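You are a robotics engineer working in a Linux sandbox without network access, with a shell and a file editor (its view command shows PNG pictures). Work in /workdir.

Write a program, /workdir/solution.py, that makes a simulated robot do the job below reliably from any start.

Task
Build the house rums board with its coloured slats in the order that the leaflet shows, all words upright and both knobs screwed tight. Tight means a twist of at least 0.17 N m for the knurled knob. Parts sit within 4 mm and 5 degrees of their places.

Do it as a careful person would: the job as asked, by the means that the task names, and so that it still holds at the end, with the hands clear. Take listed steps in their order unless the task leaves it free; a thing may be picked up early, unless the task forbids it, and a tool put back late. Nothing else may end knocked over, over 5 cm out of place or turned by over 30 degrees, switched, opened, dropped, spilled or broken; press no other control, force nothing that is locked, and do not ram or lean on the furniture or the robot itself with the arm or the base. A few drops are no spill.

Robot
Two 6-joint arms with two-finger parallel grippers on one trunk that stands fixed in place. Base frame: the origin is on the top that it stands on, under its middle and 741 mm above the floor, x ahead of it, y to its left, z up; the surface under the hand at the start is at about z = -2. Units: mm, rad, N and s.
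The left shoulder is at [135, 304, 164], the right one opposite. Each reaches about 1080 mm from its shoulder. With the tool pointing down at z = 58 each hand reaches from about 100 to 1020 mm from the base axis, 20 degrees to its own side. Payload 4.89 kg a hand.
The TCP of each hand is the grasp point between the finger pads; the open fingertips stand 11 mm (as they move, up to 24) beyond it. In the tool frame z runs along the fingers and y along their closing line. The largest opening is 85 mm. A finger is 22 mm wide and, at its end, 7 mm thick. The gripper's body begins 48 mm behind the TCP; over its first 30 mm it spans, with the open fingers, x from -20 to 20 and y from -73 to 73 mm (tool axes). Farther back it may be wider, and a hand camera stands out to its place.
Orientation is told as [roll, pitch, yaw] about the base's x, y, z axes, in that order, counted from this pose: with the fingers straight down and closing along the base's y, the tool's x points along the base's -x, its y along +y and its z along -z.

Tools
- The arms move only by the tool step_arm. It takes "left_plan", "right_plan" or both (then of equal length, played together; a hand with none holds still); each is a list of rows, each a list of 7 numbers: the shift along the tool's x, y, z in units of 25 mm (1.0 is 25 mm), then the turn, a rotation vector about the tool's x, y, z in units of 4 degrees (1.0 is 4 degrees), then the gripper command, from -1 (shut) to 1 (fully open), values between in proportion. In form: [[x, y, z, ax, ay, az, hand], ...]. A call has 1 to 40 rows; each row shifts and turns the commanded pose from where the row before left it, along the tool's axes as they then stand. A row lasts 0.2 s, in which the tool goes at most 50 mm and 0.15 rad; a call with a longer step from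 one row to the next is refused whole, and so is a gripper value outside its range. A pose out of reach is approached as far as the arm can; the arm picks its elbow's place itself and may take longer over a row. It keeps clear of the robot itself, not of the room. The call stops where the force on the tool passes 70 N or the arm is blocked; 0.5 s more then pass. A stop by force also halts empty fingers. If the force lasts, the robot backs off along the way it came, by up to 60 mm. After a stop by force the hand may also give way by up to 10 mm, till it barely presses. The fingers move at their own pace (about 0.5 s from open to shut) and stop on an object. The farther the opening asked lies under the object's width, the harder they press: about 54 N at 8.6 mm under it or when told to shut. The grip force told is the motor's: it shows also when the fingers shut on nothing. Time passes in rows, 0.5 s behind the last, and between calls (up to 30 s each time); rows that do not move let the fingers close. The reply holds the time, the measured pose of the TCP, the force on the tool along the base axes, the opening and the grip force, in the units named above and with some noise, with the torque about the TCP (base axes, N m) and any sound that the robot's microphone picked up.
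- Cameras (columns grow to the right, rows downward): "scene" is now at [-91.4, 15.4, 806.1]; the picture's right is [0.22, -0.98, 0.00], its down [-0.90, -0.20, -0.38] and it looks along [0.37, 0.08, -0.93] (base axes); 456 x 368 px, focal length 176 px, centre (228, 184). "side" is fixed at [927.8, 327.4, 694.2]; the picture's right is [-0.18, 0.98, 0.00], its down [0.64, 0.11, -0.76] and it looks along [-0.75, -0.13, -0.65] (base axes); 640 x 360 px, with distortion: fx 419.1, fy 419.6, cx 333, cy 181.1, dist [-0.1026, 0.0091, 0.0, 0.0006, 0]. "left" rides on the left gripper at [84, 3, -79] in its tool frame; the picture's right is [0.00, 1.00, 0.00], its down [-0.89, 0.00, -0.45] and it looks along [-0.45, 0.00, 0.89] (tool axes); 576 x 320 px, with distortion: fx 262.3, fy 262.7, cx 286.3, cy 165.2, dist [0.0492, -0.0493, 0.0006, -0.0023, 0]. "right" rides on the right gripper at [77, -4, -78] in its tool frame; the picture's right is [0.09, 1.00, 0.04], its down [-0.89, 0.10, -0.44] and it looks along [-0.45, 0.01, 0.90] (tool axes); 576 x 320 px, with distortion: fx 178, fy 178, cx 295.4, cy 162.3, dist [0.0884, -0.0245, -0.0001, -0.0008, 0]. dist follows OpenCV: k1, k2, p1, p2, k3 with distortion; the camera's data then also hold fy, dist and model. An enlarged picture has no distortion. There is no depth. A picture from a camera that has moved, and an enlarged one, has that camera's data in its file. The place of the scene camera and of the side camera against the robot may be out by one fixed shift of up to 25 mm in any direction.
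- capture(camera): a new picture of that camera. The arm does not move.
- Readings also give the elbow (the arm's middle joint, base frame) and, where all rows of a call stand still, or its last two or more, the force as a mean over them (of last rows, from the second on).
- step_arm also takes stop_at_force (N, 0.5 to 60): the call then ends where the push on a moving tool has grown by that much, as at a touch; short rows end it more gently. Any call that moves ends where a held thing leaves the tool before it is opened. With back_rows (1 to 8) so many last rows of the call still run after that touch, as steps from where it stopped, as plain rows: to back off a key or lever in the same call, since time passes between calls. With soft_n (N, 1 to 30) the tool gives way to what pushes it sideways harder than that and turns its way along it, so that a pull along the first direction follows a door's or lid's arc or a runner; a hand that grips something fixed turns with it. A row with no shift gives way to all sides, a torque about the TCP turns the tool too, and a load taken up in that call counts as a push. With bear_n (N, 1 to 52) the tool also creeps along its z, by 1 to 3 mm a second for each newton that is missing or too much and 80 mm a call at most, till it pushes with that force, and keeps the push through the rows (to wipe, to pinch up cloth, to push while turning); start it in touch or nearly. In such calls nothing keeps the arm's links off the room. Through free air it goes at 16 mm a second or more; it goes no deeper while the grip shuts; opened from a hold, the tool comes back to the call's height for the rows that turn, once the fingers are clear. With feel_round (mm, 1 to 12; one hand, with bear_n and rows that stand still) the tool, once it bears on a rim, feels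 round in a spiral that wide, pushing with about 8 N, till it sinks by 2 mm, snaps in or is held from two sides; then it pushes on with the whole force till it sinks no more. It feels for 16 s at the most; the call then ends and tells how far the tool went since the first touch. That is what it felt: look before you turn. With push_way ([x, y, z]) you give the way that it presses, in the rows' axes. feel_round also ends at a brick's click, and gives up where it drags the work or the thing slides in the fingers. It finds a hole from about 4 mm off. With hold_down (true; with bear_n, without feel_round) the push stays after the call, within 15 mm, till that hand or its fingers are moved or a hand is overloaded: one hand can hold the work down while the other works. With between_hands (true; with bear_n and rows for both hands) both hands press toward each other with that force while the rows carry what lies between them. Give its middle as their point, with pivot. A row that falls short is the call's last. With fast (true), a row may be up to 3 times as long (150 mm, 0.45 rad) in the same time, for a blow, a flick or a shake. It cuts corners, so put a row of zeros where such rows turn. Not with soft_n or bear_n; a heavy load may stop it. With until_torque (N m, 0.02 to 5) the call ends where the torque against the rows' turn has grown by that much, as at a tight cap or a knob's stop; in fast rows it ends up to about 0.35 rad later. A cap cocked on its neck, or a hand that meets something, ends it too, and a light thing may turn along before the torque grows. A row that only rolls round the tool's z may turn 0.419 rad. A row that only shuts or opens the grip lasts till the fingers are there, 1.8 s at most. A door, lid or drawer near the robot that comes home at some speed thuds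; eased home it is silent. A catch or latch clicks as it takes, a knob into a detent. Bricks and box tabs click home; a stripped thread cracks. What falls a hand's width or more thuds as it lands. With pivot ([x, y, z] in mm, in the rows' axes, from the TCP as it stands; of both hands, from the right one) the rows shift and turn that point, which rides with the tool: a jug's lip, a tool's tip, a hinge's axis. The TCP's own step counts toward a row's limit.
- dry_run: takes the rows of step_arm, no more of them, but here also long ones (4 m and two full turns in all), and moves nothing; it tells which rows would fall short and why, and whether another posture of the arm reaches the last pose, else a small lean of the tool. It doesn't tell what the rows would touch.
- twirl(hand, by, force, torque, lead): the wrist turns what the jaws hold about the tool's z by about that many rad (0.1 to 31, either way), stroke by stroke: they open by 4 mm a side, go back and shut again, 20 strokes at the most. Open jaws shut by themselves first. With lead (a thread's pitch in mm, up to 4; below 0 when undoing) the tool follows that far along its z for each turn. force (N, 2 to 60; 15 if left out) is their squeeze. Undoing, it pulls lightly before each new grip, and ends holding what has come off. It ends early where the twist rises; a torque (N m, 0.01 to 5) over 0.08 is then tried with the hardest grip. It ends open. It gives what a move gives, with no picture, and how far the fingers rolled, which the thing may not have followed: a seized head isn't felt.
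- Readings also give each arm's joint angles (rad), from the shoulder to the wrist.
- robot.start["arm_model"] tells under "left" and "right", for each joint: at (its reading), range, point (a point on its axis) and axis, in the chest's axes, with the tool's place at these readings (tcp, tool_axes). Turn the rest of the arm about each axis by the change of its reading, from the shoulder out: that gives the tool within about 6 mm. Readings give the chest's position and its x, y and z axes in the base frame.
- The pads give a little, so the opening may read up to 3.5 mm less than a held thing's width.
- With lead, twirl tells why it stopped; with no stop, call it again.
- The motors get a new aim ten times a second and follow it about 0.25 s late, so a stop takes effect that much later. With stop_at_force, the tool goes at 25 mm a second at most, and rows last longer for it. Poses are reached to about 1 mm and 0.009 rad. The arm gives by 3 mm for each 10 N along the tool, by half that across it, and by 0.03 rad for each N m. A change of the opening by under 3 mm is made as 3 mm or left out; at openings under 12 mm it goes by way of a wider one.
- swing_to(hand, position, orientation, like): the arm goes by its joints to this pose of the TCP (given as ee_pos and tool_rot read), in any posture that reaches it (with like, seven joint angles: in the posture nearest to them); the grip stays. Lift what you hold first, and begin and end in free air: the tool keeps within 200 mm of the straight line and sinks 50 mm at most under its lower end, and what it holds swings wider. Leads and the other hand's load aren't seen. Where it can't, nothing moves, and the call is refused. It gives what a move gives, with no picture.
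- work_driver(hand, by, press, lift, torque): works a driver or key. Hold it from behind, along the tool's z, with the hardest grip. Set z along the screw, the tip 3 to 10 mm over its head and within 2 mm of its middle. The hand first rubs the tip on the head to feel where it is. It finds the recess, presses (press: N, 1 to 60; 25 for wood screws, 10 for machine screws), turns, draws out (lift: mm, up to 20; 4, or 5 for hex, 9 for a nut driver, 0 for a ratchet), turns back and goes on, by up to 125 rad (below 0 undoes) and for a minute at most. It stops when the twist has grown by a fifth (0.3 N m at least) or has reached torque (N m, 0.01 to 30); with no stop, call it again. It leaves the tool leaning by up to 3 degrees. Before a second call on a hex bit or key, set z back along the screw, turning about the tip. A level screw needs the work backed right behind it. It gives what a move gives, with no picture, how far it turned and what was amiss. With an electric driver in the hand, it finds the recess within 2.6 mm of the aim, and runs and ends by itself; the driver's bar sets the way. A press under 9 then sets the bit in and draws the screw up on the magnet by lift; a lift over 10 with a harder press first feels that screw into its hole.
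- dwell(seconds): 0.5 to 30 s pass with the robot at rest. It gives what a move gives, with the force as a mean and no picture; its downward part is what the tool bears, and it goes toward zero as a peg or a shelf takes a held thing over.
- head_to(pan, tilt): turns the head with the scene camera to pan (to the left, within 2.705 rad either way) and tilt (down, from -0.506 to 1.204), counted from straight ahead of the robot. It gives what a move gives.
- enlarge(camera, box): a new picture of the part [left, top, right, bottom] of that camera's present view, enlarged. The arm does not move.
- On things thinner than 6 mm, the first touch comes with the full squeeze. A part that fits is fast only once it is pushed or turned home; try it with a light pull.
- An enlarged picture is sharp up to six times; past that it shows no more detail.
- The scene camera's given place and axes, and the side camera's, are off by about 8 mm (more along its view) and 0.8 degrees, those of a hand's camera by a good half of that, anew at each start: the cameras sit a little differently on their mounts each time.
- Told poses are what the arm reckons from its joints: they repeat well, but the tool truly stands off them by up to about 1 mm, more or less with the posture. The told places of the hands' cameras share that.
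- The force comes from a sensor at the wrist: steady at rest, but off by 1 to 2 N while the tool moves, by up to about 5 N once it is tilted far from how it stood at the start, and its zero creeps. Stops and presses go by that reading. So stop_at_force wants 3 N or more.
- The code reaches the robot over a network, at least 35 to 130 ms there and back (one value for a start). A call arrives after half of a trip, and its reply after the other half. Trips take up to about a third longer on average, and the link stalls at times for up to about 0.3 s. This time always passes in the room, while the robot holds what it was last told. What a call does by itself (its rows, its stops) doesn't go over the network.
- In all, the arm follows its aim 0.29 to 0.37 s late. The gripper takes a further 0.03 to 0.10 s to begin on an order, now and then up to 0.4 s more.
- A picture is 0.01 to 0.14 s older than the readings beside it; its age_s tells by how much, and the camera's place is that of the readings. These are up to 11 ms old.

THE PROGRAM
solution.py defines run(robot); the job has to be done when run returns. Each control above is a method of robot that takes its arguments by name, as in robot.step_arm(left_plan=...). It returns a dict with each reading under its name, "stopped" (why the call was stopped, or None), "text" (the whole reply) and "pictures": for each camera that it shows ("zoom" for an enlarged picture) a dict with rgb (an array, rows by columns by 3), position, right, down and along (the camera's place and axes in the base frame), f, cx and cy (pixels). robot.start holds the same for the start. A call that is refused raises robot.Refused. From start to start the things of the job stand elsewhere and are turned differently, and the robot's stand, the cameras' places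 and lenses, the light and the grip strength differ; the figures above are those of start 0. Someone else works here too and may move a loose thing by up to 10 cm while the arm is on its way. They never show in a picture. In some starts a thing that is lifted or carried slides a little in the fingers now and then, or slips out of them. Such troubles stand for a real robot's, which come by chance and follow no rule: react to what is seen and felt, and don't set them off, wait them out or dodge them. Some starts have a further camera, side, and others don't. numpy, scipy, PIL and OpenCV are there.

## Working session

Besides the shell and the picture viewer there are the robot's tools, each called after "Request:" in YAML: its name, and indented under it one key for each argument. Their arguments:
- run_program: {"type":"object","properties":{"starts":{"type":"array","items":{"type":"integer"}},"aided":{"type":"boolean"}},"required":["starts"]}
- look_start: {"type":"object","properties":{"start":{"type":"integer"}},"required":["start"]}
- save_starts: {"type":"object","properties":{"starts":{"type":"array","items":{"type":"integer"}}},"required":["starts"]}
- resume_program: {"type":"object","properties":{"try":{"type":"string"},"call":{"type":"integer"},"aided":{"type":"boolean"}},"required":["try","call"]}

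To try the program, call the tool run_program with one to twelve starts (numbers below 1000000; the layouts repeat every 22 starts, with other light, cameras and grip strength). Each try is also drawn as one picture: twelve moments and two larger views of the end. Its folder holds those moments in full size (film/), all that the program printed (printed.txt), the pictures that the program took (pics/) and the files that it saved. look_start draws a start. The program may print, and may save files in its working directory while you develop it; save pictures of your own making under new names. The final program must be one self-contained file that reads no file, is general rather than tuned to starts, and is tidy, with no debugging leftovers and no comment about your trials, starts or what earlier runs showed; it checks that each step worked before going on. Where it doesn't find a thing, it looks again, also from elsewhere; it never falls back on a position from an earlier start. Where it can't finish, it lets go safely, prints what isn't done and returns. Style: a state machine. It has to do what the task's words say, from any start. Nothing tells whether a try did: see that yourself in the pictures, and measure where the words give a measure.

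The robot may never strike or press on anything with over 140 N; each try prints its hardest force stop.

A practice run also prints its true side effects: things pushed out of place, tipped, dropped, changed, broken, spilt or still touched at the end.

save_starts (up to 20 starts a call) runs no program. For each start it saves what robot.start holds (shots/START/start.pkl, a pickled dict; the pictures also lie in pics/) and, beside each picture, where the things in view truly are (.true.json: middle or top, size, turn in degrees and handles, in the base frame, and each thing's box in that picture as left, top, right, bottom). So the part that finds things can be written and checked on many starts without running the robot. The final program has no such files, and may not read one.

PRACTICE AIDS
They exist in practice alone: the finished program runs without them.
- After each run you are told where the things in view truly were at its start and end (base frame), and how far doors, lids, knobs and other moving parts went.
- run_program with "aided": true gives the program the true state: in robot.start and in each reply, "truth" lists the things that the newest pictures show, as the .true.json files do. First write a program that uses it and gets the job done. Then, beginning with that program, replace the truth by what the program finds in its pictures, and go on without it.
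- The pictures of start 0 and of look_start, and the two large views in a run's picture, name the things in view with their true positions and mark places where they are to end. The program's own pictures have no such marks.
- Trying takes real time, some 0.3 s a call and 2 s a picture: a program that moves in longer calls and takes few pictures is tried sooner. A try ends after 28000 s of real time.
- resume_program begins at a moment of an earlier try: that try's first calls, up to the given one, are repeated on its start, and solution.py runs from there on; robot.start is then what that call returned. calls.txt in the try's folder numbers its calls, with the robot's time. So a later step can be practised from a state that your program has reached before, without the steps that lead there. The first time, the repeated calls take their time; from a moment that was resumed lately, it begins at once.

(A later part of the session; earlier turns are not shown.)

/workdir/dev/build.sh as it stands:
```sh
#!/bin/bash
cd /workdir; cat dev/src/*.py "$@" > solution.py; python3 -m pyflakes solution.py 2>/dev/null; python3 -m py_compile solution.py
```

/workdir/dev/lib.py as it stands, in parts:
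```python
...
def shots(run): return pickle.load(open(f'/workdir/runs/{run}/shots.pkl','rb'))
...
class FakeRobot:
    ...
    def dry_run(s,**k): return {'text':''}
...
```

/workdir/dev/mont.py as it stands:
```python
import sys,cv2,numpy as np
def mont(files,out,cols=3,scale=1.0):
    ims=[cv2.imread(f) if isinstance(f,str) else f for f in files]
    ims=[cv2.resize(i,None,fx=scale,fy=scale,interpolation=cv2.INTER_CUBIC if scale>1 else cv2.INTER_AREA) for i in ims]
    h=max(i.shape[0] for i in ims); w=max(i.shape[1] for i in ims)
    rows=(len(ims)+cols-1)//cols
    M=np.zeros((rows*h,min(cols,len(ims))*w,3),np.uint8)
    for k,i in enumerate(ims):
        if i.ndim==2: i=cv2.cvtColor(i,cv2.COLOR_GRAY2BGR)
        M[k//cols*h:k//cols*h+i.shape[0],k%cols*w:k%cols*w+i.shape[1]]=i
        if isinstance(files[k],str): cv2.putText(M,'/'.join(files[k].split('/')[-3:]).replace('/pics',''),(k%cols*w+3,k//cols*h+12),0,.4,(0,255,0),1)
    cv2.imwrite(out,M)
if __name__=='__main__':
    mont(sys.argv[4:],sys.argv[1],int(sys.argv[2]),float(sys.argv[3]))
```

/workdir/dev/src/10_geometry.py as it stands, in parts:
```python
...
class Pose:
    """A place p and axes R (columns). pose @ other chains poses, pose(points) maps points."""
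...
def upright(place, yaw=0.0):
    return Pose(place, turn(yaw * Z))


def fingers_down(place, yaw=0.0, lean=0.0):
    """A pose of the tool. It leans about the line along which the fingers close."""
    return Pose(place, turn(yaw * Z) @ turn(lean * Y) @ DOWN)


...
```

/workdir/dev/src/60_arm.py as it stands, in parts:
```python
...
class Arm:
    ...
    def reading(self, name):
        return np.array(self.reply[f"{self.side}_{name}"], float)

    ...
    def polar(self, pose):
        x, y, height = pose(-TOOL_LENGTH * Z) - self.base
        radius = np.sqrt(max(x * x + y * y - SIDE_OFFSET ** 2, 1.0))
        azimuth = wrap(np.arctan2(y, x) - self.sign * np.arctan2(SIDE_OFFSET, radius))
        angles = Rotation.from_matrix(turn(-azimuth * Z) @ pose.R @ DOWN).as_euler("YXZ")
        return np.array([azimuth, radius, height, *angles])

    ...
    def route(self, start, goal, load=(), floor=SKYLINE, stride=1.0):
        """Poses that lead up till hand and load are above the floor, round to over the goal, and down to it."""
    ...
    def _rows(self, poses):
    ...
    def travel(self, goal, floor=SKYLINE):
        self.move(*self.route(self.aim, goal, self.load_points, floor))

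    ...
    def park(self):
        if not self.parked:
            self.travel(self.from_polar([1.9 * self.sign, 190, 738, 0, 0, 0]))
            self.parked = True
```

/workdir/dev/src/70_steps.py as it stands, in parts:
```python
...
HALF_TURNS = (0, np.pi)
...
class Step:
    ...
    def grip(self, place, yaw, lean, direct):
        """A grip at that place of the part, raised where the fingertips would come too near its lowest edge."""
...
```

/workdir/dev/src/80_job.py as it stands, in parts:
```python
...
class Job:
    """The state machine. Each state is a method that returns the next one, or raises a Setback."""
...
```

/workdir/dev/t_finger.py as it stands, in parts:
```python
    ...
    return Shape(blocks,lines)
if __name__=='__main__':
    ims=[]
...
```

Request:
run_program:
  starts: [2,3,4,5,6,11,14,16,17,18,0,21]
  aided: true

```text
start 2: the program ran to its end; ended at 469 s after 304 calls; force stops 0; side effects: board mint was dropped, not set down; picture: runs/024_start2/film.png
truly, at the start (base frame, mm): board foot middle [364.0, 14.0, 13.0], turned -79.0 degrees; grooved post middle [399.0, -293.0, 111.0], turned 104.0 degrees; grooved post middle [468.0, -276.0, 111.0], turned 102.0 degrees; mint slat middle [374.0, 248.0, 14.0], turned 84.0 degrees; hibiscus slat middle [246.0, 261.0, 14.0], turned 84.0 degrees; coconut slat middle [289.0, 257.0, 14.0], turned 84.0 degrees; banana slat middle [332.0, 253.0, 14.0], turned -96.0 degrees; coffee slat middle [203.0, 265.0, 14.0], turned -96.0 degrees; title rail middle [170.0, -246.0, 7.0], turned -89.0 degrees; knurled knob middle [529.0, 48.0, 2.0], turned -67.0 degrees; knurled knob middle [539.0, -55.0, 2.0], turned 23.0 degrees; leaflet middle [704.0, 57.0, 115.0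], turned -91.0 degrees; post block middle [433.0, -285.0, 10.0], turned -76.0 degrees; slat block middle [289.0, 257.0, 0.0], turned -96.0 degrees
truly, at the end (base frame, mm): board foot middle [364.0, 14.0, 13.0], turned -79.0 degrees; grooved post middle [348.0, 96.0, 111.0], turned -79.0 degrees; grooved post middle [380.0, -68.0, 111.0], turned 101.0 degrees; mint slat middle [350.0, 249.0, 12.0], turned 84.0 degrees; hibiscus slat middle [234.0, 190.0, 12.0], turned 63.0 degrees; coconut slat middle [290.0, 257.0, 14.0], turned 84.0 degrees; banana slat middle [332.0, 253.0, 14.0], turned -96.0 degrees; coffee slat middle [220.0, 75.0, -4.0], turned -27.0 degrees; title rail middle [170.0, -246.0, 7.0], turned -91.0 degrees; knurled knob middle [587.0, 54.0, 5.0], turned -62.0 degrees; knurled knob middle [537.0, -53.0, 2.0], turned 9.0 degrees; leaflet middle [704.0, 57.0, 115.0], turned -91.0 degrees; post block middle [433.0, -285.0, 10.0], turned -76.0 degrees; slat block middle [289.0, 257.0, 0.0], turned -96.0 degrees
slat 1 4/14 mint [349, 249, 12] 90; slat 2 10/15 hibi [232, 227, 32] 90; 187 grasp slat 3 slat 3 the fingers met something on t; 195 grasp slat 4 slat 4 the fingers met something on t; slat 5 8/16 coff [220, 75, -4] 90; rail 0/17 titl [170, -246, 7] 0; knob 1 5/10 knur [587, 54, 5] 90; knob 2 3/11 knur [537, -53, 2] 0;

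start 3: the program ran to its end; ended at 444 s after 296 calls; force stops 0; side effects: board mint was dropped, not set down; picture: runs/024_start3/film.png
truly, at the start (base frame, mm): board foot middle [396.0, 71.0, 17.0], turned 41.0 degrees; grooved post middle [309.0, -211.0, 112.0], turned 116.0 degrees; grooved post middle [371.0, -180.0, 112.0], turned -64.0 degrees; mint slat middle [382.0, 378.0, 18.0], turned 78.0 degrees; hibiscus slat middle [341.0, 386.0, 18.0], turned 78.0 degrees; coconut slat middle [464.0, 360.0, 18.0], turned 78.0 degrees; banana slat middle [423.0, 369.0, 18.0], turned -102.0 degrees; coffee slat middle [300.0, 395.0, 18.0], turned -102.0 degrees; title rail middle [123.0, 186.0, 11.0], turned 93.0 degrees; knurled knob middle [215.0, -58.0, 6.0], turned -175.0 degrees; knurled knob middle [287.0, -61.0, 6.0], turned -150.0 degrees; slat block middle [382.0, 378.0, 4.0], turned -102.0 degrees; leaflet middle [659.0, 167.0, 121.0], turned -87.0 degrees; post block middle [340.0, -195.0, 14.0], turned -64.0 degrees
truly, at the end (base frame, mm): board foot middle [396.0, 71.0, 17.0], turned 41.0 degrees; grooved post middle [335.0, 17.0, 112.0], turned 42.0 degrees; grooved post middle [457.0, 125.0, 112.0], turned -139.0 degrees; mint slat middle [402.0, 371.0, 15.0], turned 80.0 degrees; hibiscus slat middle [358.0, 323.0, 15.0], turned 84.0 degrees; coconut slat middle [327.0, 383.0, 15.0], turned -107.0 degrees; banana slat middle [423.0, 369.0, 18.0], turned -102.0 degrees; coffee slat middle [300.0, 395.0, 18.0], turned -102.0 degrees; title rail middle [124.0, 184.0, 11.0], turned 93.0 degrees; knurled knob middle [288.0, -22.0, 6.0], turned 179.0 degrees; knurled knob middle [328.0, -26.0, 46.0], turned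 -155.0 degrees; post block middle [340.0, -195.0, 14.0], turned -64.0 degrees; leaflet middle [659.0, 167.0, 121.0], turned -87.0 degrees
slat 1 6/18 mint [402, 371, 15] 90; slat 2 8/19 hibi [358, 323, 15] 90; slat 3 12/16 coco [326, 384, 15] 90; 206 grasp slat 4 slat 4 the fingers met something on t; 214 grasp slat 5 slat 5 the fingers met something on t; rail 2/14 titl [124, 184, 11] 0; knob 1 8/12 knur [288, -22, 6] 0; knob 2 7/11 knur [328, -26, 46] 0;

start 4: the program ran to its end; ended at 476 s after 303 calls; force stops 0; side effects: board coconut was dropped, not set down; picture: runs/024_start4/film.png
truly, at the start (base frame, mm): board foot middle [330.0, 96.0, 18.0], turned -68.0 degrees; grooved post middle [351.0, -161.0, 117.0], turned 98.0 degrees; grooved post middle [422.0, -151.0, 117.0], turned -82.0 degrees; mint slat middle [422.0, 422.0, 19.0], turned -80.0 degrees; coffee slat middle [465.0, 429.0, 19.0], turned -80.0 degrees; coconut slat middle [378.0, 414.0, 19.0], turned 100.0 degrees; banana slat middle [335.0, 407.0, 19.0], turned -80.0 degrees; hibiscus slat middle [292.0, 399.0, 19.0], turned -80.0 degrees; title rail middle [127.0, 82.0, 12.0], turned 62.0 degrees; knurled knob middle [184.0, -153.0, 7.0], turned -152.0 degrees; knurled knob middle [507.0, 129.0, 7.0], turned -177.0 degrees; slat block middle [378.0, 414.0, 5.0], turned -80.0 degrees; post block middle [386.0, -156.0, 15.0], turned -82.0 degrees; leaflet middle [662.0, 66.0, 124.0], turned -89.0 degrees
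truly, at the end (base frame, mm): 
slat 1 4/17 mint [546, 456, 9] 92; 156 grasp slat 2 slat 2 the fingers met something on t; slat 3 2/18 coco [379, 415, 19] 0; slat 4 7/19 bana [349, 386, 28] 0; slat 5 13/18 hibi [380, 196, 1] 90; rail 6/11 titl [112, 94, 10] 90; knob 1 max() iterable argument is emp; knob 2 max() iterable argument is emp;

start 5: the program ran to its end; ended at 374 s after 250 calls; force stops 0; side effects: board post was dropped, not set down; board knob was dropped, not set down; board rail was dropped, not set down; board post was dropped, not set down; board coffee was dropped, not set down; picture: runs/024_start5/film.png
truly, at the start (base frame, mm): board foot middle [170.0, 25.0, 17.0], turned -93.0 degrees; grooved post middle [346.0, -120.0, 118.0], turned 49.0 degrees; grooved post middle [401.0, -167.0, 118.0], turned -131.0 degrees; banana slat middle [289.0, 303.0, 18.0], turned 97.0 degrees; coffee slat middle [333.0, 308.0, 18.0], turned 97.0 degrees; coconut slat middle [201.0, 293.0, 18.0], turned 97.0 degrees; hibiscus slat middle [245.0, 298.0, 18.0], turned 97.0 degrees; mint slat middle [377.0, 313.0, 18.0], turned 97.0 degrees; title rail middle [402.0, 44.0, 11.0], turned -101.0 degrees; knurled knob middle [213.0, -367.0, 5.0], turned 69.0 degrees; knurled knob middle [347.0, -299.0, 5.0], turned 84.0 degrees; leaflet middle [632.0, -58.0, 123.0], turned -92.0 degrees; post block middle [373.0, -143.0, 14.0], turned -131.0 degrees; slat block middle [289.0, 303.0, 4.0], turned -83.0 degrees
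truly, at the end (base frame, mm): board foot middle [170.0, 25.0, 17.0], turned -93.0 degrees; grooved post middle [253.0, -161.0, 7.0], turned 175.0 degrees; grooved post middle [260.0, 92.0, 8.0], turned 12.0 degrees; banana slat middle [311.0, 158.0, 9.0], turned 102.0 degrees; coffee slat middle [293.0, 148.0, 19.0], turned 141.0 degrees; coconut slat middle [201.0, 293.0, 18.0], turned 97.0 degrees; hibiscus slat middle [245.0, 298.0, 18.0], turned 97.0 degrees; mint slat middle [377.0, 313.0, 18.0], turned 97.0 degrees; title rail middle [419.0, 65.0, 9.0], turned -130.0 degrees; knurled knob middle [230.0, -62.0, 5.0], turned -38.0 degrees; knurled knob middle [345.0, -299.0, 5.0], turned 81.0 degrees; post block middle [373.0, -143.0, 14.0], turned -131.0 degrees; leaflet middle [632.0, -58.0, 123.0], turned -92.0 degrees; slat block middle [289.0, 303.0, 4.0], turned -83.0 degrees
post 1 9/15 groo [260, 93, 8] 90; post 2 11/13 groo [253, -161, 7] 90; slat 1 9/17 bana [294, 153, 20] 7; slat 2 12/17 coff [324, 131, 14] 89; rail 6/12 titl [419, 65, 9] 90; knob 1 1/20 knur [345, -299, 5] 0; knob 2 12/15 knur [230, -62, 5] 180;

start 6: the program ran to its end; ended at 511 s after 328 calls; force stops 0; side effects: board rail was dropped, not set down; board knob was dropped, not set down; board knob was dropped, not set down; board hibiscus was dropped, not set down; picture: runs/024_start6/film.png
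truly, at the start (base frame, mm): board foot middle [358.0, 99.0, 19.0], turned -87.0 degrees; grooved post middle [125.0, -171.0, 116.0], turned 74.0 degrees; grooved post middle [193.0, -191.0, 116.0], turned -106.0 degrees; banana slat middle [393.0, 386.0, 20.0], turned 95.0 degrees; coffee slat middle [307.0, 379.0, 20.0], turned 95.0 degrees; coconut slat middle [221.0, 371.0, 20.0], turned -85.0 degrees; hibiscus slat middle [264.0, 375.0, 20.0], turned 95.0 degrees; mint slat middle [350.0, 382.0, 20.0], turned -85.0 degrees; title rail middle [83.0, 138.0, 13.0], turned 146.0 degrees; knurled knob middle [353.0, -183.0, 7.0], turned -82.0 degrees; knurled knob middle [416.0, -56.0, 7.0], turned -71.0 degrees; leaflet middle [589.0, 113.0, 133.0], turned -93.0 degrees; slat block middle [307.0, 379.0, 6.0], turned -85.0 degrees; post block middle [159.0, -181.0, 16.0], turned -106.0 degrees
truly, at the end (base frame, mm): board foot middle [358.0, 99.0, 19.0], turned -87.0 degrees; grooved post middle [362.0, 15.0, 116.0], turned 93.0 degrees; grooved post middle [354.0, 183.0, 116.0], turned -87.0 degrees; banana slat middle [426.0, 240.0, 10.0], turned 103.0 degrees; coffee slat middle [410.0, 256.0, 19.0], turned 126.0 degrees; coconut slat middle [219.0, 388.0, 24.0], turned -85.0 degrees; hibiscus slat middle [253.0, 334.0, 28.0], turned 95.0 degrees; mint slat middle [321.0, 376.0, 17.0], turned -90.0 degrees; title rail middle [144.0, 134.0, 11.0], turned 140.0 degrees; knurled knob middle [161.0, -311.0, 10.0], turned -66.0 degrees; knurled knob middle [251.0, 92.0, 7.0], turned 180.0 degrees; post block middle [159.0, -181.0, 16.0], turned -106.0 degrees; leaflet middle [589.0, 113.0, 133.0], turned -93.0 degrees; slat block middle [307.0, 379.0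, 6.0], turned -85.0 degrees
slat 1 11/17 bana [426, 240, 10] 90; slat 2 13/19 coff [404, 269, 21] 88; slat 3 4/15 coco [219, 388, 24] 4; slat 4 8/17 hibi [253, 334, 28] 0; slat 5 5/18 mint [321, 376, 17] 90; rail 7/13 titl [144, 134, 11] 90; knob 1 6/16 knur [161, -311, 10] 90; knob 2 8/11 knur [251, 92, 7] 0;

start 11: the program ran to its end; ended at 323 s after 229 calls; force stops 0; side effects: board rail was dropped, not set down; board post was dropped, not set down; board knob was dropped, not set down; board post was dropped, not set down; board knob was dropped, not set down; picture: runs/024_start11/film.png
truly, at the start (base frame, mm): board foot middle [286.0, 76.0, 14.0], turned -177.0 degrees; grooved post middle [223.0, -247.0, 113.0], turned 90.0 degrees; grooved post middle [295.0, -247.0, 113.0], turned -90.0 degrees; coffee slat middle [122.0, 250.0, 15.0], turned -74.0 degrees; hibiscus slat middle [164.0, 262.0, 15.0], turned 106.0 degrees; coconut slat middle [249.0, 286.0, 15.0], turned 106.0 degrees; mint slat middle [80.0, 238.0, 15.0], turned 106.0 degrees; banana slat middle [206.0, 274.0, 15.0], turned -74.0 degrees; title rail middle [159.0, -83.0, 8.0], turned 161.0 degrees; knurled knob middle [231.0, -152.0, 2.0], turned -103.0 degrees; knurled knob middle [106.0, -206.0, 2.0], turned 148.0 degrees; leaflet middle [551.0, -3.0, 130.0], turned -84.0 degrees
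truly, at the end (base frame, mm): board foot middle [286.0, 76.0, 14.0], turned -177.0 degrees; grooved post middle [223.0, -247.0, 113.0], turned 90.0 degrees; grooved post middle [333.0, 93.0, 46.0], turned -127.0 degrees; coffee slat middle [133.0, 254.0, 12.0], turned -74.0 degrees; hibiscus slat middle [164.0, 262.0, 15.0], turned 106.0 degrees; coconut slat middle [249.0, 286.0, 15.0], turned 106.0 degrees; mint slat middle [80.0, 238.0, 15.0], turned 106.0 degrees; banana slat middle [206.0, 274.0, 15.0], turned -74.0 degrees; title rail middle [191.0, -28.0, 8.0], turned 145.0 degrees; knurled knob middle [233.0, -142.0, 2.0], turned -102.0 degrees; knurled knob middle [103.0, -208.0, 2.0], turned 146.0 degrees; post block middle [259.0, -247.0, 11.0], turned -90.0 degrees; leaflet middle [551.0, -3.0, 130.0], turned -84.0 degrees
post 1 4/17 groo [223, -247, 113] 0; post 2 12/17 groo [333, 93, 46] 90; slat 1 1/14 coff [133, 254, 12] 90; 148 grasp slat 2 slat 2 the fingers met something on t; rail 6/13 titl [191, -28, 8] 0; knob 1 3/18 knur [103, -208, 2] 0; knob 2 4/14 knur [233, -142, 2] 0;

start 14: the program ran to its end; ended at 360 s after 253 calls; force stops 0; side effects: board mint was dropped, not set down; picture: runs/024_start14/film.png
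truly, at the start (base frame, mm): board foot middle [365.0, 153.0, 15.0], turned -139.0 degrees; grooved post middle [242.0, -140.0, 110.0], turned 64.0 degrees; grooved post middle [304.0, -169.0, 110.0], turned -116.0 degrees; mint slat middle [438.0, 419.0, 15.0], turned 65.0 degrees; hibiscus slat middle [324.0, 472.0, 15.0], turned -115.0 degrees; coconut slat middle [400.0, 437.0, 15.0], turned 65.0 degrees; banana slat middle [476.0, 401.0, 15.0], turned 65.0 degrees; coffee slat middle [362.0, 454.0, 15.0], turned -115.0 degrees; title rail middle [100.0, 205.0, 9.0], turned -112.0 degrees; knurled knob middle [504.0, -88.0, 4.0], turned -116.0 degrees; knurled knob middle [457.0, -27.0, 4.0], turned 40.0 degrees; slat block middle [400.0, 437.0, 2.0], turned -115.0 degrees; leaflet middle [658.0, 12.0, 138.0], turned -95.0 degrees; post block middle [273.0, -155.0, 12.0], turned -116.0 degrees
truly, at the end (base frame, mm): board foot middle [365.0, 153.0, 15.0], turned -139.0 degrees; grooved post middle [123.0, -89.0, 21.0], turned 154.0 degrees; grooved post middle [304.0, -170.0, 110.0], turned -116.0 degrees; mint slat middle [413.0, 281.0, -2.0], turned 20.0 degrees; hibiscus slat middle [324.0, 472.0, 15.0], turned -115.0 degrees; coconut slat middle [401.0, 436.0, 15.0], turned 65.0 degrees; banana slat middle [477.0, 400.0, 15.0], turned 65.0 degrees; coffee slat middle [363.0, 454.0, 15.0], turned -115.0 degrees; title rail middle [97.0, 201.0, 9.0], turned -112.0 degrees; knurled knob middle [504.0, -88.0, 4.0], turned -116.0 degrees; knurled knob middle [417.0, 21.0, 4.0], turned 58.0 degrees; leaflet middle [658.0, 12.0, 138.0], turned -95.0 degrees; post block middle [273.0, -155.0, 12.0], turned -116.0 degrees
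post 1 3/17 groo [304, -170, 110] 0; post 2 6/17 groo [123, -89, 21] 101; slat 1 9/15 mint [413, 281, -2] 90; slat 2 0/19 hibi [324, 472, 15] 0; rail 2/13 titl [97, 201, 9] 0; knob 1 0/12 knur [416, 22, 4] 180; knob 2 1/11 knur [417, 21, 4] 180;

start 16: the program ran to its end; ended at 483 s after 331 calls; force stops 0; side effects: board rail was dropped, not set down; board knob was dropped, not set down; board knob was dropped, not set down; board coconut was dropped, not set down; picture: runs/024_start16/film.png
truly, at the start (base frame, mm): board foot middle [379.0, -124.0, 20.0], turned -101.0 degrees; grooved post middle [421.0, -348.0, 122.0], turned 62.0 degrees; grooved post middle [486.0, -383.0, 122.0], turned -118.0 degrees; banana slat middle [193.0, 154.0, 21.0], turned 116.0 degrees; coffee slat middle [314.0, 214.0, 21.0], turned -64.0 degrees; coconut slat middle [153.0, 134.0, 21.0], turned -64.0 degrees; hibiscus slat middle [233.0, 174.0, 21.0], turned -64.0 degrees; mint slat middle [274.0, 194.0, 21.0], turned -64.0 degrees; title rail middle [253.0, -278.0, 14.0], turned 95.0 degrees; knurled knob middle [197.0, -60.0, 8.0], turned 48.0 degrees; knurled knob middle [114.0, -241.0, 8.0], turned -31.0 degrees; leaflet middle [664.0, -95.0, 137.0], turned -88.0 degrees; post block middle [454.0, -365.0, 17.0], turned -118.0 degrees
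truly, at the end (base frame, mm): board foot middle [379.0, -124.0, 20.0], turned -102.0 degrees; grooved post middle [396.0, -38.0, 122.0], turned -102.0 degrees; grooved post middle [361.0, -210.0, 122.0], turned 78.0 degrees; banana slat middle [326.0, -12.0, 2.0], turned 63.0 degrees; coffee slat middle [336.0, 171.0, 27.0], turned -63.0 degrees; coconut slat middle [360.0, -91.0, 57.0], turned -82.0 degrees; hibiscus slat middle [371.0, 34.0, 9.0], turned 20.0 degrees; mint slat middle [356.0, 76.0, 7.0], turned -172.0 degrees; title rail middle [254.0, -279.0, 14.0], turned 95.0 degrees; knurled knob middle [127.0, 52.0, 8.0], turned 53.0 degrees; knurled knob middle [125.0, -206.0, 8.0], turned -47.0 degrees; slat block middle [233.0, 174.0, 7.0], turned -63.0 degrees
slat 1 12/18 bana [327, -12, 2] 90; slat 2 7/19 coff [336, 170, 27] 5; slat 3 15/18 coco [360, -91, 57] 0; slat 4 10/18 hibi [369, 37, 9] 85; slat 5 12/18 mint [356, 76, 7] 70; rail 5/12 titl [254, -279, 14] 0; knob 1 9/14 knur [125, -206, 8] 0; knob 2 9/11 knur [127, 52, 8] 0;

start 17: the program ran to its end; ended at 472 s after 323 calls; force stops 0; side effects: board knob was dropped, not set down; board knob was dropped, not set down; board rail was dropped, not set down; board coffee was dropped, not set down; picture: runs/024_start17/film.png
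truly, at the start (base frame, mm): board foot middle [337.0, 99.0, 13.0], turned -158.0 degrees; grooved post middle [263.0, -118.0, 107.0], turned 89.0 degrees; grooved post middle [331.0, -120.0, 107.0], turned 91.0 degrees; mint slat middle [288.0, 357.0, 14.0], turned -100.0 degrees; hibiscus slat middle [247.0, 364.0, 14.0], turned -100.0 degrees; coffee slat middle [369.0, 342.0, 14.0], turned 80.0 degrees; banana slat middle [329.0, 349.0, 14.0], turned 80.0 degrees; coconut slat middle [410.0, 334.0, 14.0], turned 80.0 degrees; title rail middle [92.0, 108.0, 7.0], turned -83.0 degrees; knurled knob middle [400.0, -92.0, 2.0], turned -59.0 degrees; knurled knob middle [135.0, -86.0, 2.0], turned -61.0 degrees; leaflet middle [613.0, 242.0, 131.0], turned -88.0 degrees; post block middle [297.0, -119.0, 10.0], turned -91.0 degrees; slat block middle [329.0, 349.0, 1.0], turned -100.0 degrees
truly, at the end (base frame, mm): board foot middle [337.0, 99.0, 13.0], turned -158.0 degrees; grooved post middle [412.0, 129.0, 107.0], turned -158.0 degrees; grooved post middle [261.0, 69.0, 107.0], turned 22.0 degrees; mint slat middle [300.0, 354.0, 11.0], turned -98.0 degrees; hibiscus slat middle [216.0, 214.0, 4.0], turned 62.0 degrees; coffee slat middle [351.0, 346.0, 11.0], turned 80.0 degrees; banana slat middle [329.0, 349.0, 14.0], turned 80.0 degrees; coconut slat middle [383.0, 343.0, 11.0], turned 77.0 degrees; title rail middle [369.0, 238.0, 17.0], turned 12.0 degrees; knurled knob middle [380.0, -110.0, 2.0], turned -121.0 degrees; knurled knob middle [198.0, -107.0, 2.0], turned -106.0 degrees; post block middle [297.0, -121.0, 10.0], turned -90.0 degrees; leaflet middle [613.0, 242.0, 131.0], turned -88.0 degrees
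slat 1 2/15 mint [300, 354, 11] 90; slat 2 8/14 hibi [216, 214, 4] 88; slat 3 4/15 coff [351, 346, 11] 90; 216 grasp slat 4 slat 4 the fingers met something on t; slat 5 2/15 coco [387, 339, 11] 90; rail 10/12 titl [369, 238, 17] 102; knob 1 8/13 knur [198, -107, 2] 0; knob 2 4/12 knur [380, -110, 2] 180;

start 18: the program ran to its end; ended at 455 s after 309 calls; force stops 0; side effects: board rail was dropped, not set down; board knob was dropped, not set down; board knob was dropped, not set down; board mint was dropped, not set down; picture: runs/024_start18/film.png
truly, at the start (base frame, mm): board foot middle [382.0, -14.0, 12.0], turned 78.0 degrees; grooved post middle [433.0, -238.0, 105.0], turned 82.0 degrees; grooved post middle [500.0, -247.0, 105.0], turned 84.0 degrees; mint slat middle [321.0, 244.0, 13.0], turned 93.0 degrees; coffee slat middle [280.0, 242.0, 13.0], turned 93.0 degrees; coconut slat middle [239.0, 239.0, 13.0], turned -87.0 degrees; banana slat middle [198.0, 237.0, 13.0], turned -87.0 degrees; hibiscus slat middle [362.0, 247.0, 13.0], turned 93.0 degrees; title rail middle [300.0, -229.0, 7.0], turned 97.0 degrees; knurled knob middle [470.0, -106.0, 2.0], turned 28.0 degrees; knurled knob middle [72.0, -221.0, 2.0], turned -80.0 degrees; leaflet middle [626.0, 44.0, 124.0], turned -89.0 degrees; post block middle [467.0, -242.0, 9.0], turned -98.0 degrees; slat block middle [280.0, 242.0, 0.0], turned -87.0 degrees
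truly, at the end (base frame, mm): board foot middle [382.0, -14.0, 12.0], turned 78.0 degrees; grooved post middle [398.0, 64.0, 105.0], turned -101.0 degrees; grooved post middle [366.0, -92.0, 105.0], turned 78.0 degrees; mint slat middle [301.0, 243.0, 11.0], turned 93.0 degrees; coffee slat middle [280.0, 242.0, 13.0], turned 93.0 degrees; coconut slat middle [239.0, 240.0, 13.0], turned -87.0 degrees; banana slat middle [305.0, 109.0, 5.0], turned -121.0 degrees; hibiscus slat middle [385.0, 18.0, 46.0], turned 99.0 degrees; title rail middle [333.0, -222.0, 5.0], turned 129.0 degrees; knurled knob middle [437.0, -110.0, 2.0], turned -160.0 degrees; knurled knob middle [89.0, 126.0, 2.0], turned -77.0 degrees; post block middle [466.0, -242.0, 9.0], turned -98.0 degrees; leaflet middle [626.0, 44.0, 124.0], turned -89.0 degrees; slat block middle [280.0, 242.0, 0.0], turned -87.0 degrees
slat 1 6/15 mint [301, 243, 11] 90; 149 grasp slat 2 slat 2 the fingers met something on t; slat 3 2/16 coco [239, 240, 13] 0; slat 4 12/17 bana [305, 109, 5] 94; slat 5 12/15 hibi [385, 18, 46] 0; rail 5/14 titl [333, -222, 5] 90; knob 1 8/17 knur [89, 126, 2] 0; knob 2 6/10 knur [437, -110, 2] 180;

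start 0: the program ran to its end; ended at 341 s after 230 calls; force stops 0; side effects: board knob was dropped, not set down; picture: runs/024_start0/film.png
truly, at the start (base frame, mm): board foot middle [329.0, 148.0, 18.0], turned 171.0 degrees; grooved post middle [304.0, -142.0, 112.0], turned 79.0 degrees; grooved post middle [371.0, -155.0, 112.0], turned -101.0 degrees; banana slat middle [323.0, 397.0, 19.0], turned -82.0 degrees; coffee slat middle [447.0, 414.0, 19.0], turned 98.0 degrees; coconut slat middle [488.0, 420.0, 19.0], turned 98.0 degrees; mint slat middle [364.0, 402.0, 19.0], turned -82.0 degrees; hibiscus slat middle [405.0, 408.0, 19.0], turned 98.0 degrees; title rail middle [33.0, 135.0, 12.0], turned 149.0 degrees; knurled knob middle [462.0, -12.0, 7.0], turned -138.0 degrees; knurled knob middle [215.0, 26.0, 7.0], turned -76.0 degrees; leaflet middle [658.0, 135.0, 133.0], turned -91.0 degrees; post block middle [338.0, -148.0, 15.0], turned -101.0 degrees; slat block middle [405.0, 408.0, 5.0], turned -82.0 degrees
truly, at the end (base frame, mm): board foot middle [329.0, 148.0, 18.0], turned 171.0 degrees; grooved post middle [304.0, -141.0, 112.0], turned 78.0 degrees; grooved post middle [366.0, -182.0, 126.0], turned -101.0 degrees; banana slat middle [345.0, 329.0, 16.0], turned 127.0 degrees; coffee slat middle [447.0, 414.0, 19.0], turned 98.0 degrees; coconut slat middle [488.0, 420.0, 19.0], turned 98.0 degrees; mint slat middle [365.0, 402.0, 19.0], turned -82.0 degrees; hibiscus slat middle [406.0, 408.0, 19.0], turned 98.0 degrees; title rail middle [37.0, 137.0, 12.0], turned 145.0 degrees; knurled knob middle [531.0, 58.0, 7.0], turned 103.0 degrees; knurled knob middle [315.0, 147.0, 47.0], turned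 -99.0 degrees; leaflet middle [659.0, 136.0, 133.0], turned -91.0 degrees; post block middle [338.0, -148.0, 15.0], turned -101.0 degrees; slat block middle [406.0, 408.0, 5.0], turned -82.0 degrees
post 1 2/17 groo [366, -182, 126] 16; post 2 0/16 groo [304, -141, 112] 0; slat 1 14/16 bana [345, 329, 16] 90; 150 grasp slat 2 slat 2 the slat block is not where it; rail 0/14 titl [37, 137, 12] 0; knob 1 10/12 knur [329, 143, 47] 0; knob 2 11/12 knur [531, 58, 7] 180;

start 21: the program ran to its end; ended at 347 s after 230 calls; force stops 0; side effects: board mint was dropped, not set down; picture: runs/024_start21/film.png
truly, at the start (base frame, mm): board foot middle [288.0, 62.0, 13.0], turned 81.0 degrees; grooved post middle [251.0, -156.0, 109.0], turned 110.0 degrees; grooved post middle [316.0, -131.0, 109.0], turned -70.0 degrees; hibiscus slat middle [492.0, 355.0, 14.0], turned -94.0 degrees; mint slat middle [535.0, 353.0, 14.0], turned -94.0 degrees; banana slat middle [408.0, 361.0, 14.0], turned -94.0 degrees; coconut slat middle [365.0, 363.0, 14.0], turned -94.0 degrees; coffee slat middle [450.0, 358.0, 14.0], turned 86.0 degrees; title rail middle [464.0, 118.0, 8.0], turned -82.0 degrees; knurled knob middle [152.0, 19.0, 2.0], turned -96.0 degrees; knurled knob middle [386.0, -28.0, 2.0], turned 46.0 degrees; leaflet middle [671.0, 60.0, 116.0], turned -91.0 degrees; slat block middle [450.0, 358.0, 1.0], turned -94.0 degrees; post block middle [284.0, -144.0, 10.0], turned -70.0 degrees
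truly, at the end (base frame, mm): board foot middle [288.0, 62.0, 13.0], turned 81.0 degrees; grooved post middle [169.0, -101.0, 23.0], turned 128.0 degrees; grooved post middle [375.0, -3.0, 18.0], turned -25.0 degrees; hibiscus slat middle [496.0, 236.0, 7.0], turned -92.0 degrees; mint slat middle [534.0, 354.0, 14.0], turned -94.0 degrees; banana slat middle [407.0, 361.0, 14.0], turned -94.0 degrees; coconut slat middle [365.0, 364.0, 14.0], turned -94.0 degrees; coffee slat middle [449.0, 358.0, 14.0], turned 86.0 degrees; title rail middle [497.0, 114.0, 6.0], turned -46.0 degrees; knurled knob middle [195.0, 90.0, 2.0], turned -100.0 degrees; knurled knob middle [386.0, -28.0, 2.0], turned 46.0 degrees; post block middle [284.0, -144.0, 10.0], turned -70.0 degrees; leaflet middle [673.0, 60.0, 116.0], turned -91.0 degrees; slat block middle [449.0, 358.0, 1.0], turned -94.0 degrees
post 1 10/13 groo [169, -101, 23] 104; post 2 5/13 groo [374, -2, 18] 102; slat 1 8/16 hibi [495, 235, 7] 90; slat 2 2/17 mint [534, 354, 14] 0; rail 5/11 titl [497, 114, 6] 90; knob 1 1/10 knur [195, 90, 2] 0; 228 grasp knob 2 knob 2 the fingers met something on t;
```

```bash
cd /workdir
cd dev; cat > fallen.py <<'E'
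from lib import *
def cases():
    out=[]
    for f in sorted(glob.glob('/workdir/runs/024_*')):
        r=f.split('/')[-1]; S=shots(r); cur=None
        for i,d in enumerate(S):
            w=d['state'].split()
            if w and w[0]=='fallen' and w[-1] in('mint','hibi','coff','coco','bana','titl','knur','groo'):
                if not cur or cur['state']!=d['state']:
                    j=i-1
                    cur=dict(run=r,state=d['state'],mosaic=S[j],views=[]); out.append(cur)
                cur['views'].append(d)
    return out
if __name__=='__main__':
    C=cases(); pickle.dump(C,open('fallen.pkl','wb')); print(len(C))
    ims=[]
    for c in C:
        if 'slat' in c['state'] and len(c['views'])>1:
            im=cv2.imdecode(c['views'][1]['png'],1)[:,88:488,::-1].copy(); cv2.putText(im,c['run'][4:]+c['state'][6:],(3,12),0,.45,(0,255,255)); ims.append(cv2.resize(im,None,fx=.7,fy=.7,interpolation=cv2.INTER_AREA))
    mont(ims[:24],'m.png',6,1)
E
python3 fallen.py
```

```text
79
```

View /workdir/dev/m.png

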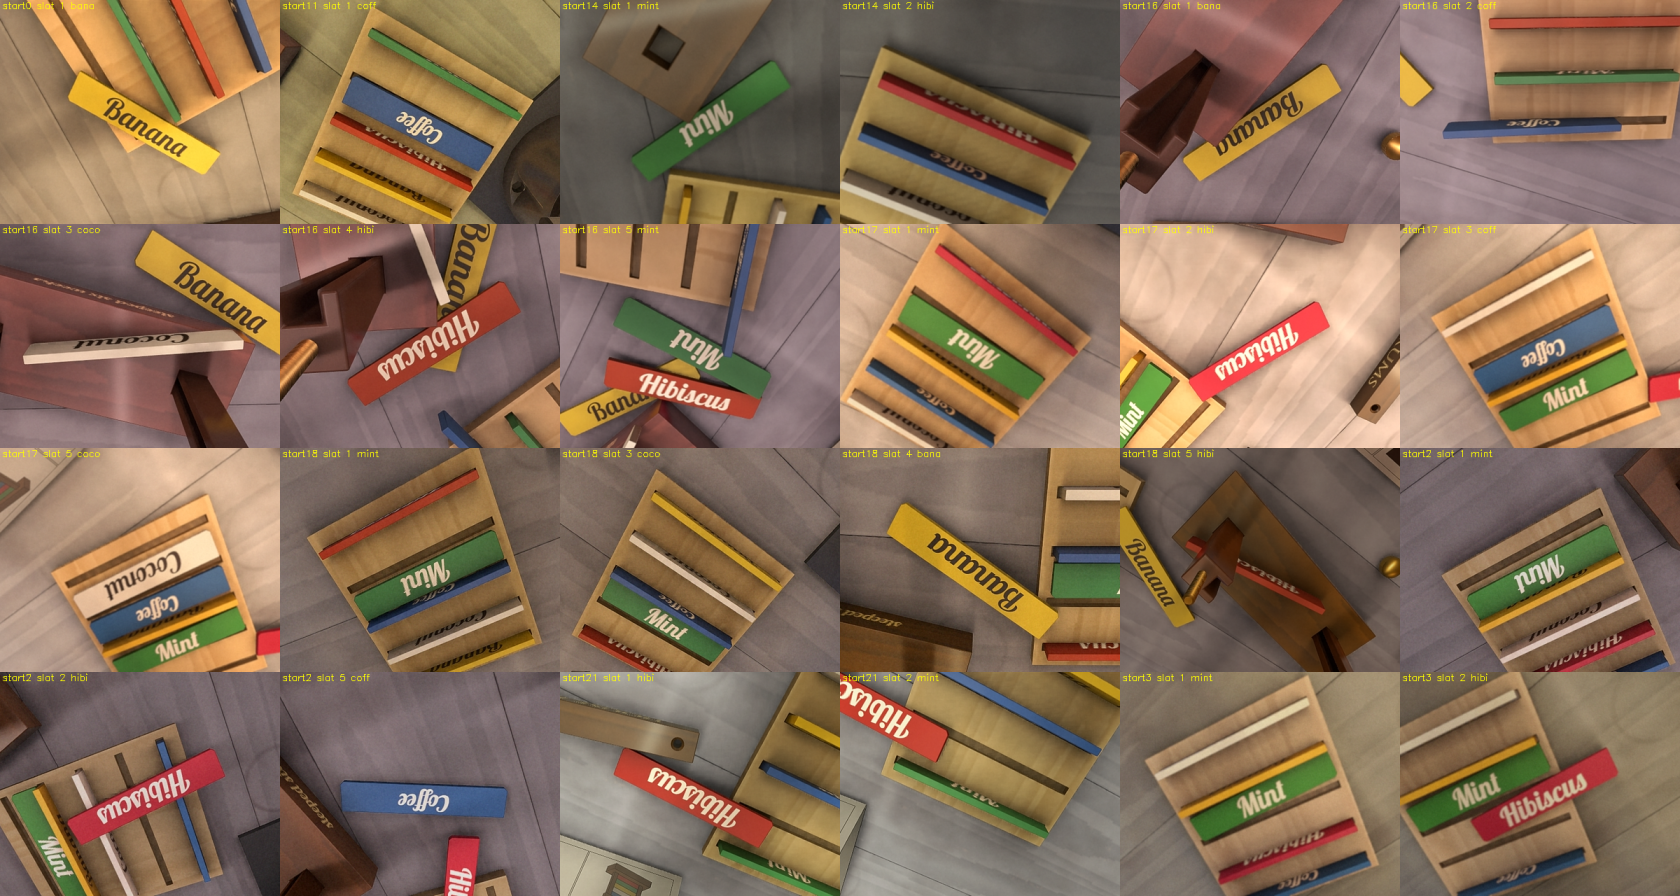

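```bash
cd /workdir/dev; cat > h_dry.py <<'E'


def run(robot):
    np.set_printoptions(precision=2, suppress=True, linewidth=220)
    J = Job(robot)
    for a in J.arms: a.park()
    taker, giver = J.arms
    giver.opening = 29; taker.opening = 26; taker.grip(26)
    slat = upright((480, -60, 420), np.radians(45))
    for sign in (1, -1):
        R = np.column_stack([np.cross(sign * Z, -Y), sign * Z, -Y])
        pose = slat @ Pose((0, 23, 14.6), R)
        giver.travel(pose)
        print('giver camera toward x', R[0, 0], giver.polar(pose), giver.reading('joint angles'))
        for spin in HALF_TURNS:
            line = []
            for x in (-120, -100, -85, -75, -60, -45, -30, 30, 45, 60, 75, 85, 100, 120):
                goal = slat @ fingers_down((x, 0, 35.5), spin)
                t = robot.dry_run(right_plan=taker._rows(taker.route(taker.aim, goal, floor=510, stride=2)))['text']
                line.append('%d:%s' % (x, 'OK' if 'short' not in t else '-' if 'other arm' in t else '?'))
            print('  taker camera toward x', round(fingers_down(X, spin).R[0, 0]), *line, taker.polar(goal))
        giver.park()
E
cd ..; bash dev/build.sh dev/h_dry.py
```

```text
(no output)
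```

Request:
run_program:
  starts: [1]
  aided: true

```text
start 1: the program ran to its end; ended at 48 s after 66 calls; force stops 0; side effects: none; picture: runs/025_start1/film.png
truly, at the start (base frame, mm): board foot middle [309.0, 111.0, 12.0], turned 75.0 degrees; grooved post middle [245.0, -95.0, 108.0], turned 72.0 degrees; grooved post middle [311.0, -116.0, 108.0], turned 75.0 degrees; mint slat middle [222.0, 405.0, 13.0], turned 88.0 degrees; hibiscus slat middle [306.0, 402.0, 13.0], turned -92.0 degrees; coffee slat middle [264.0, 404.0, 13.0], turned 88.0 degrees; banana slat middle [179.0, 406.0, 13.0], turned 88.0 degrees; coconut slat middle [348.0, 401.0, 13.0], turned -92.0 degrees; title rail middle [110.0, 65.0, 6.0], turned 81.0 degrees; knurled knob middle [81.0, -204.0, 1.0], turned -178.0 degrees; knurled knob middle [285.0, -273.0, 1.0], turned 55.0 degrees; leaflet middle [553.0, 75.0, 115.0], turned -98.0 degrees; post block middle [278.0, -105.0, 9.0], turned -108.0 degrees
truly, at the end (base frame, mm): board foot middle [309.0, 111.0, 12.0], turned 75.0 degrees; grooved post middle [245.0, -95.0, 108.0], turned 72.0 degrees; grooved post middle [311.0, -116.0, 108.0], turned 75.0 degrees; mint slat middle [222.0, 405.0, 13.0], turned 88.0 degrees; hibiscus slat middle [306.0, 402.0, 13.0], turned -92.0 degrees; coffee slat middle [264.0, 404.0, 13.0], turned 88.0 degrees; banana slat middle [179.0, 406.0, 13.0], turned 88.0 degrees; coconut slat middle [348.0, 401.0, 13.0], turned -92.0 degrees; title rail middle [110.0, 65.0, 6.0], turned 81.0 degrees; knurled knob middle [81.0, -204.0, 1.0], turned -178.0 degrees; knurled knob middle [285.0, -273.0, 1.0], turned 55.0 degrees
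giver camera toward x 1.0 [ -0.53 348.9  270.6   -1.57  -0.25  -1.57] [ 0.53  0.11  0.    2.15  3.84  1.32 -1.57]
  taker camera toward x -1 -120:OK -100:OK -85:OK -75:OK -60:OK -45:OK -30:OK 30:OK 45:OK 60:OK 75:OK 85:OK 100:OK 120:OK [  0.52 659.33 533.5    0.     0.     0.26]
  taker camera toward x 1 -120:OK -100:OK -85:OK -75:OK -60:OK -45:OK -30:OK 30:OK 45:OK 60:OK 75:OK 85:OK 100:OK 120:OK [  0.52 659.33 533.5    0.     0.    -2.88]
giver camera toward x -1.0 [ -0.53 348.9  270.6   -1.57  -0.25   1.57] [0.53 0.11 0.   2.15 3.84 1.32 1.57]
  taker camera toward x -1 -120:OK -100:OK -85:OK -75:OK -60:OK -45:OK -30:OK 30:OK 45:OK 60:OK 75:OK 85:OK 100:OK 120:OK [  0.52 659.33 533.5    0.     0.     0.26]
  taker camera toward x 1 -120:OK -100:OK -85:OK -75:OK -60:OK -45:OK -30:OK 30:OK 45:OK 60:OK 75:OK 85:OK 100:OK 120:OK [  0.52 659.33 533.5    0.     0.    -2.88]
```

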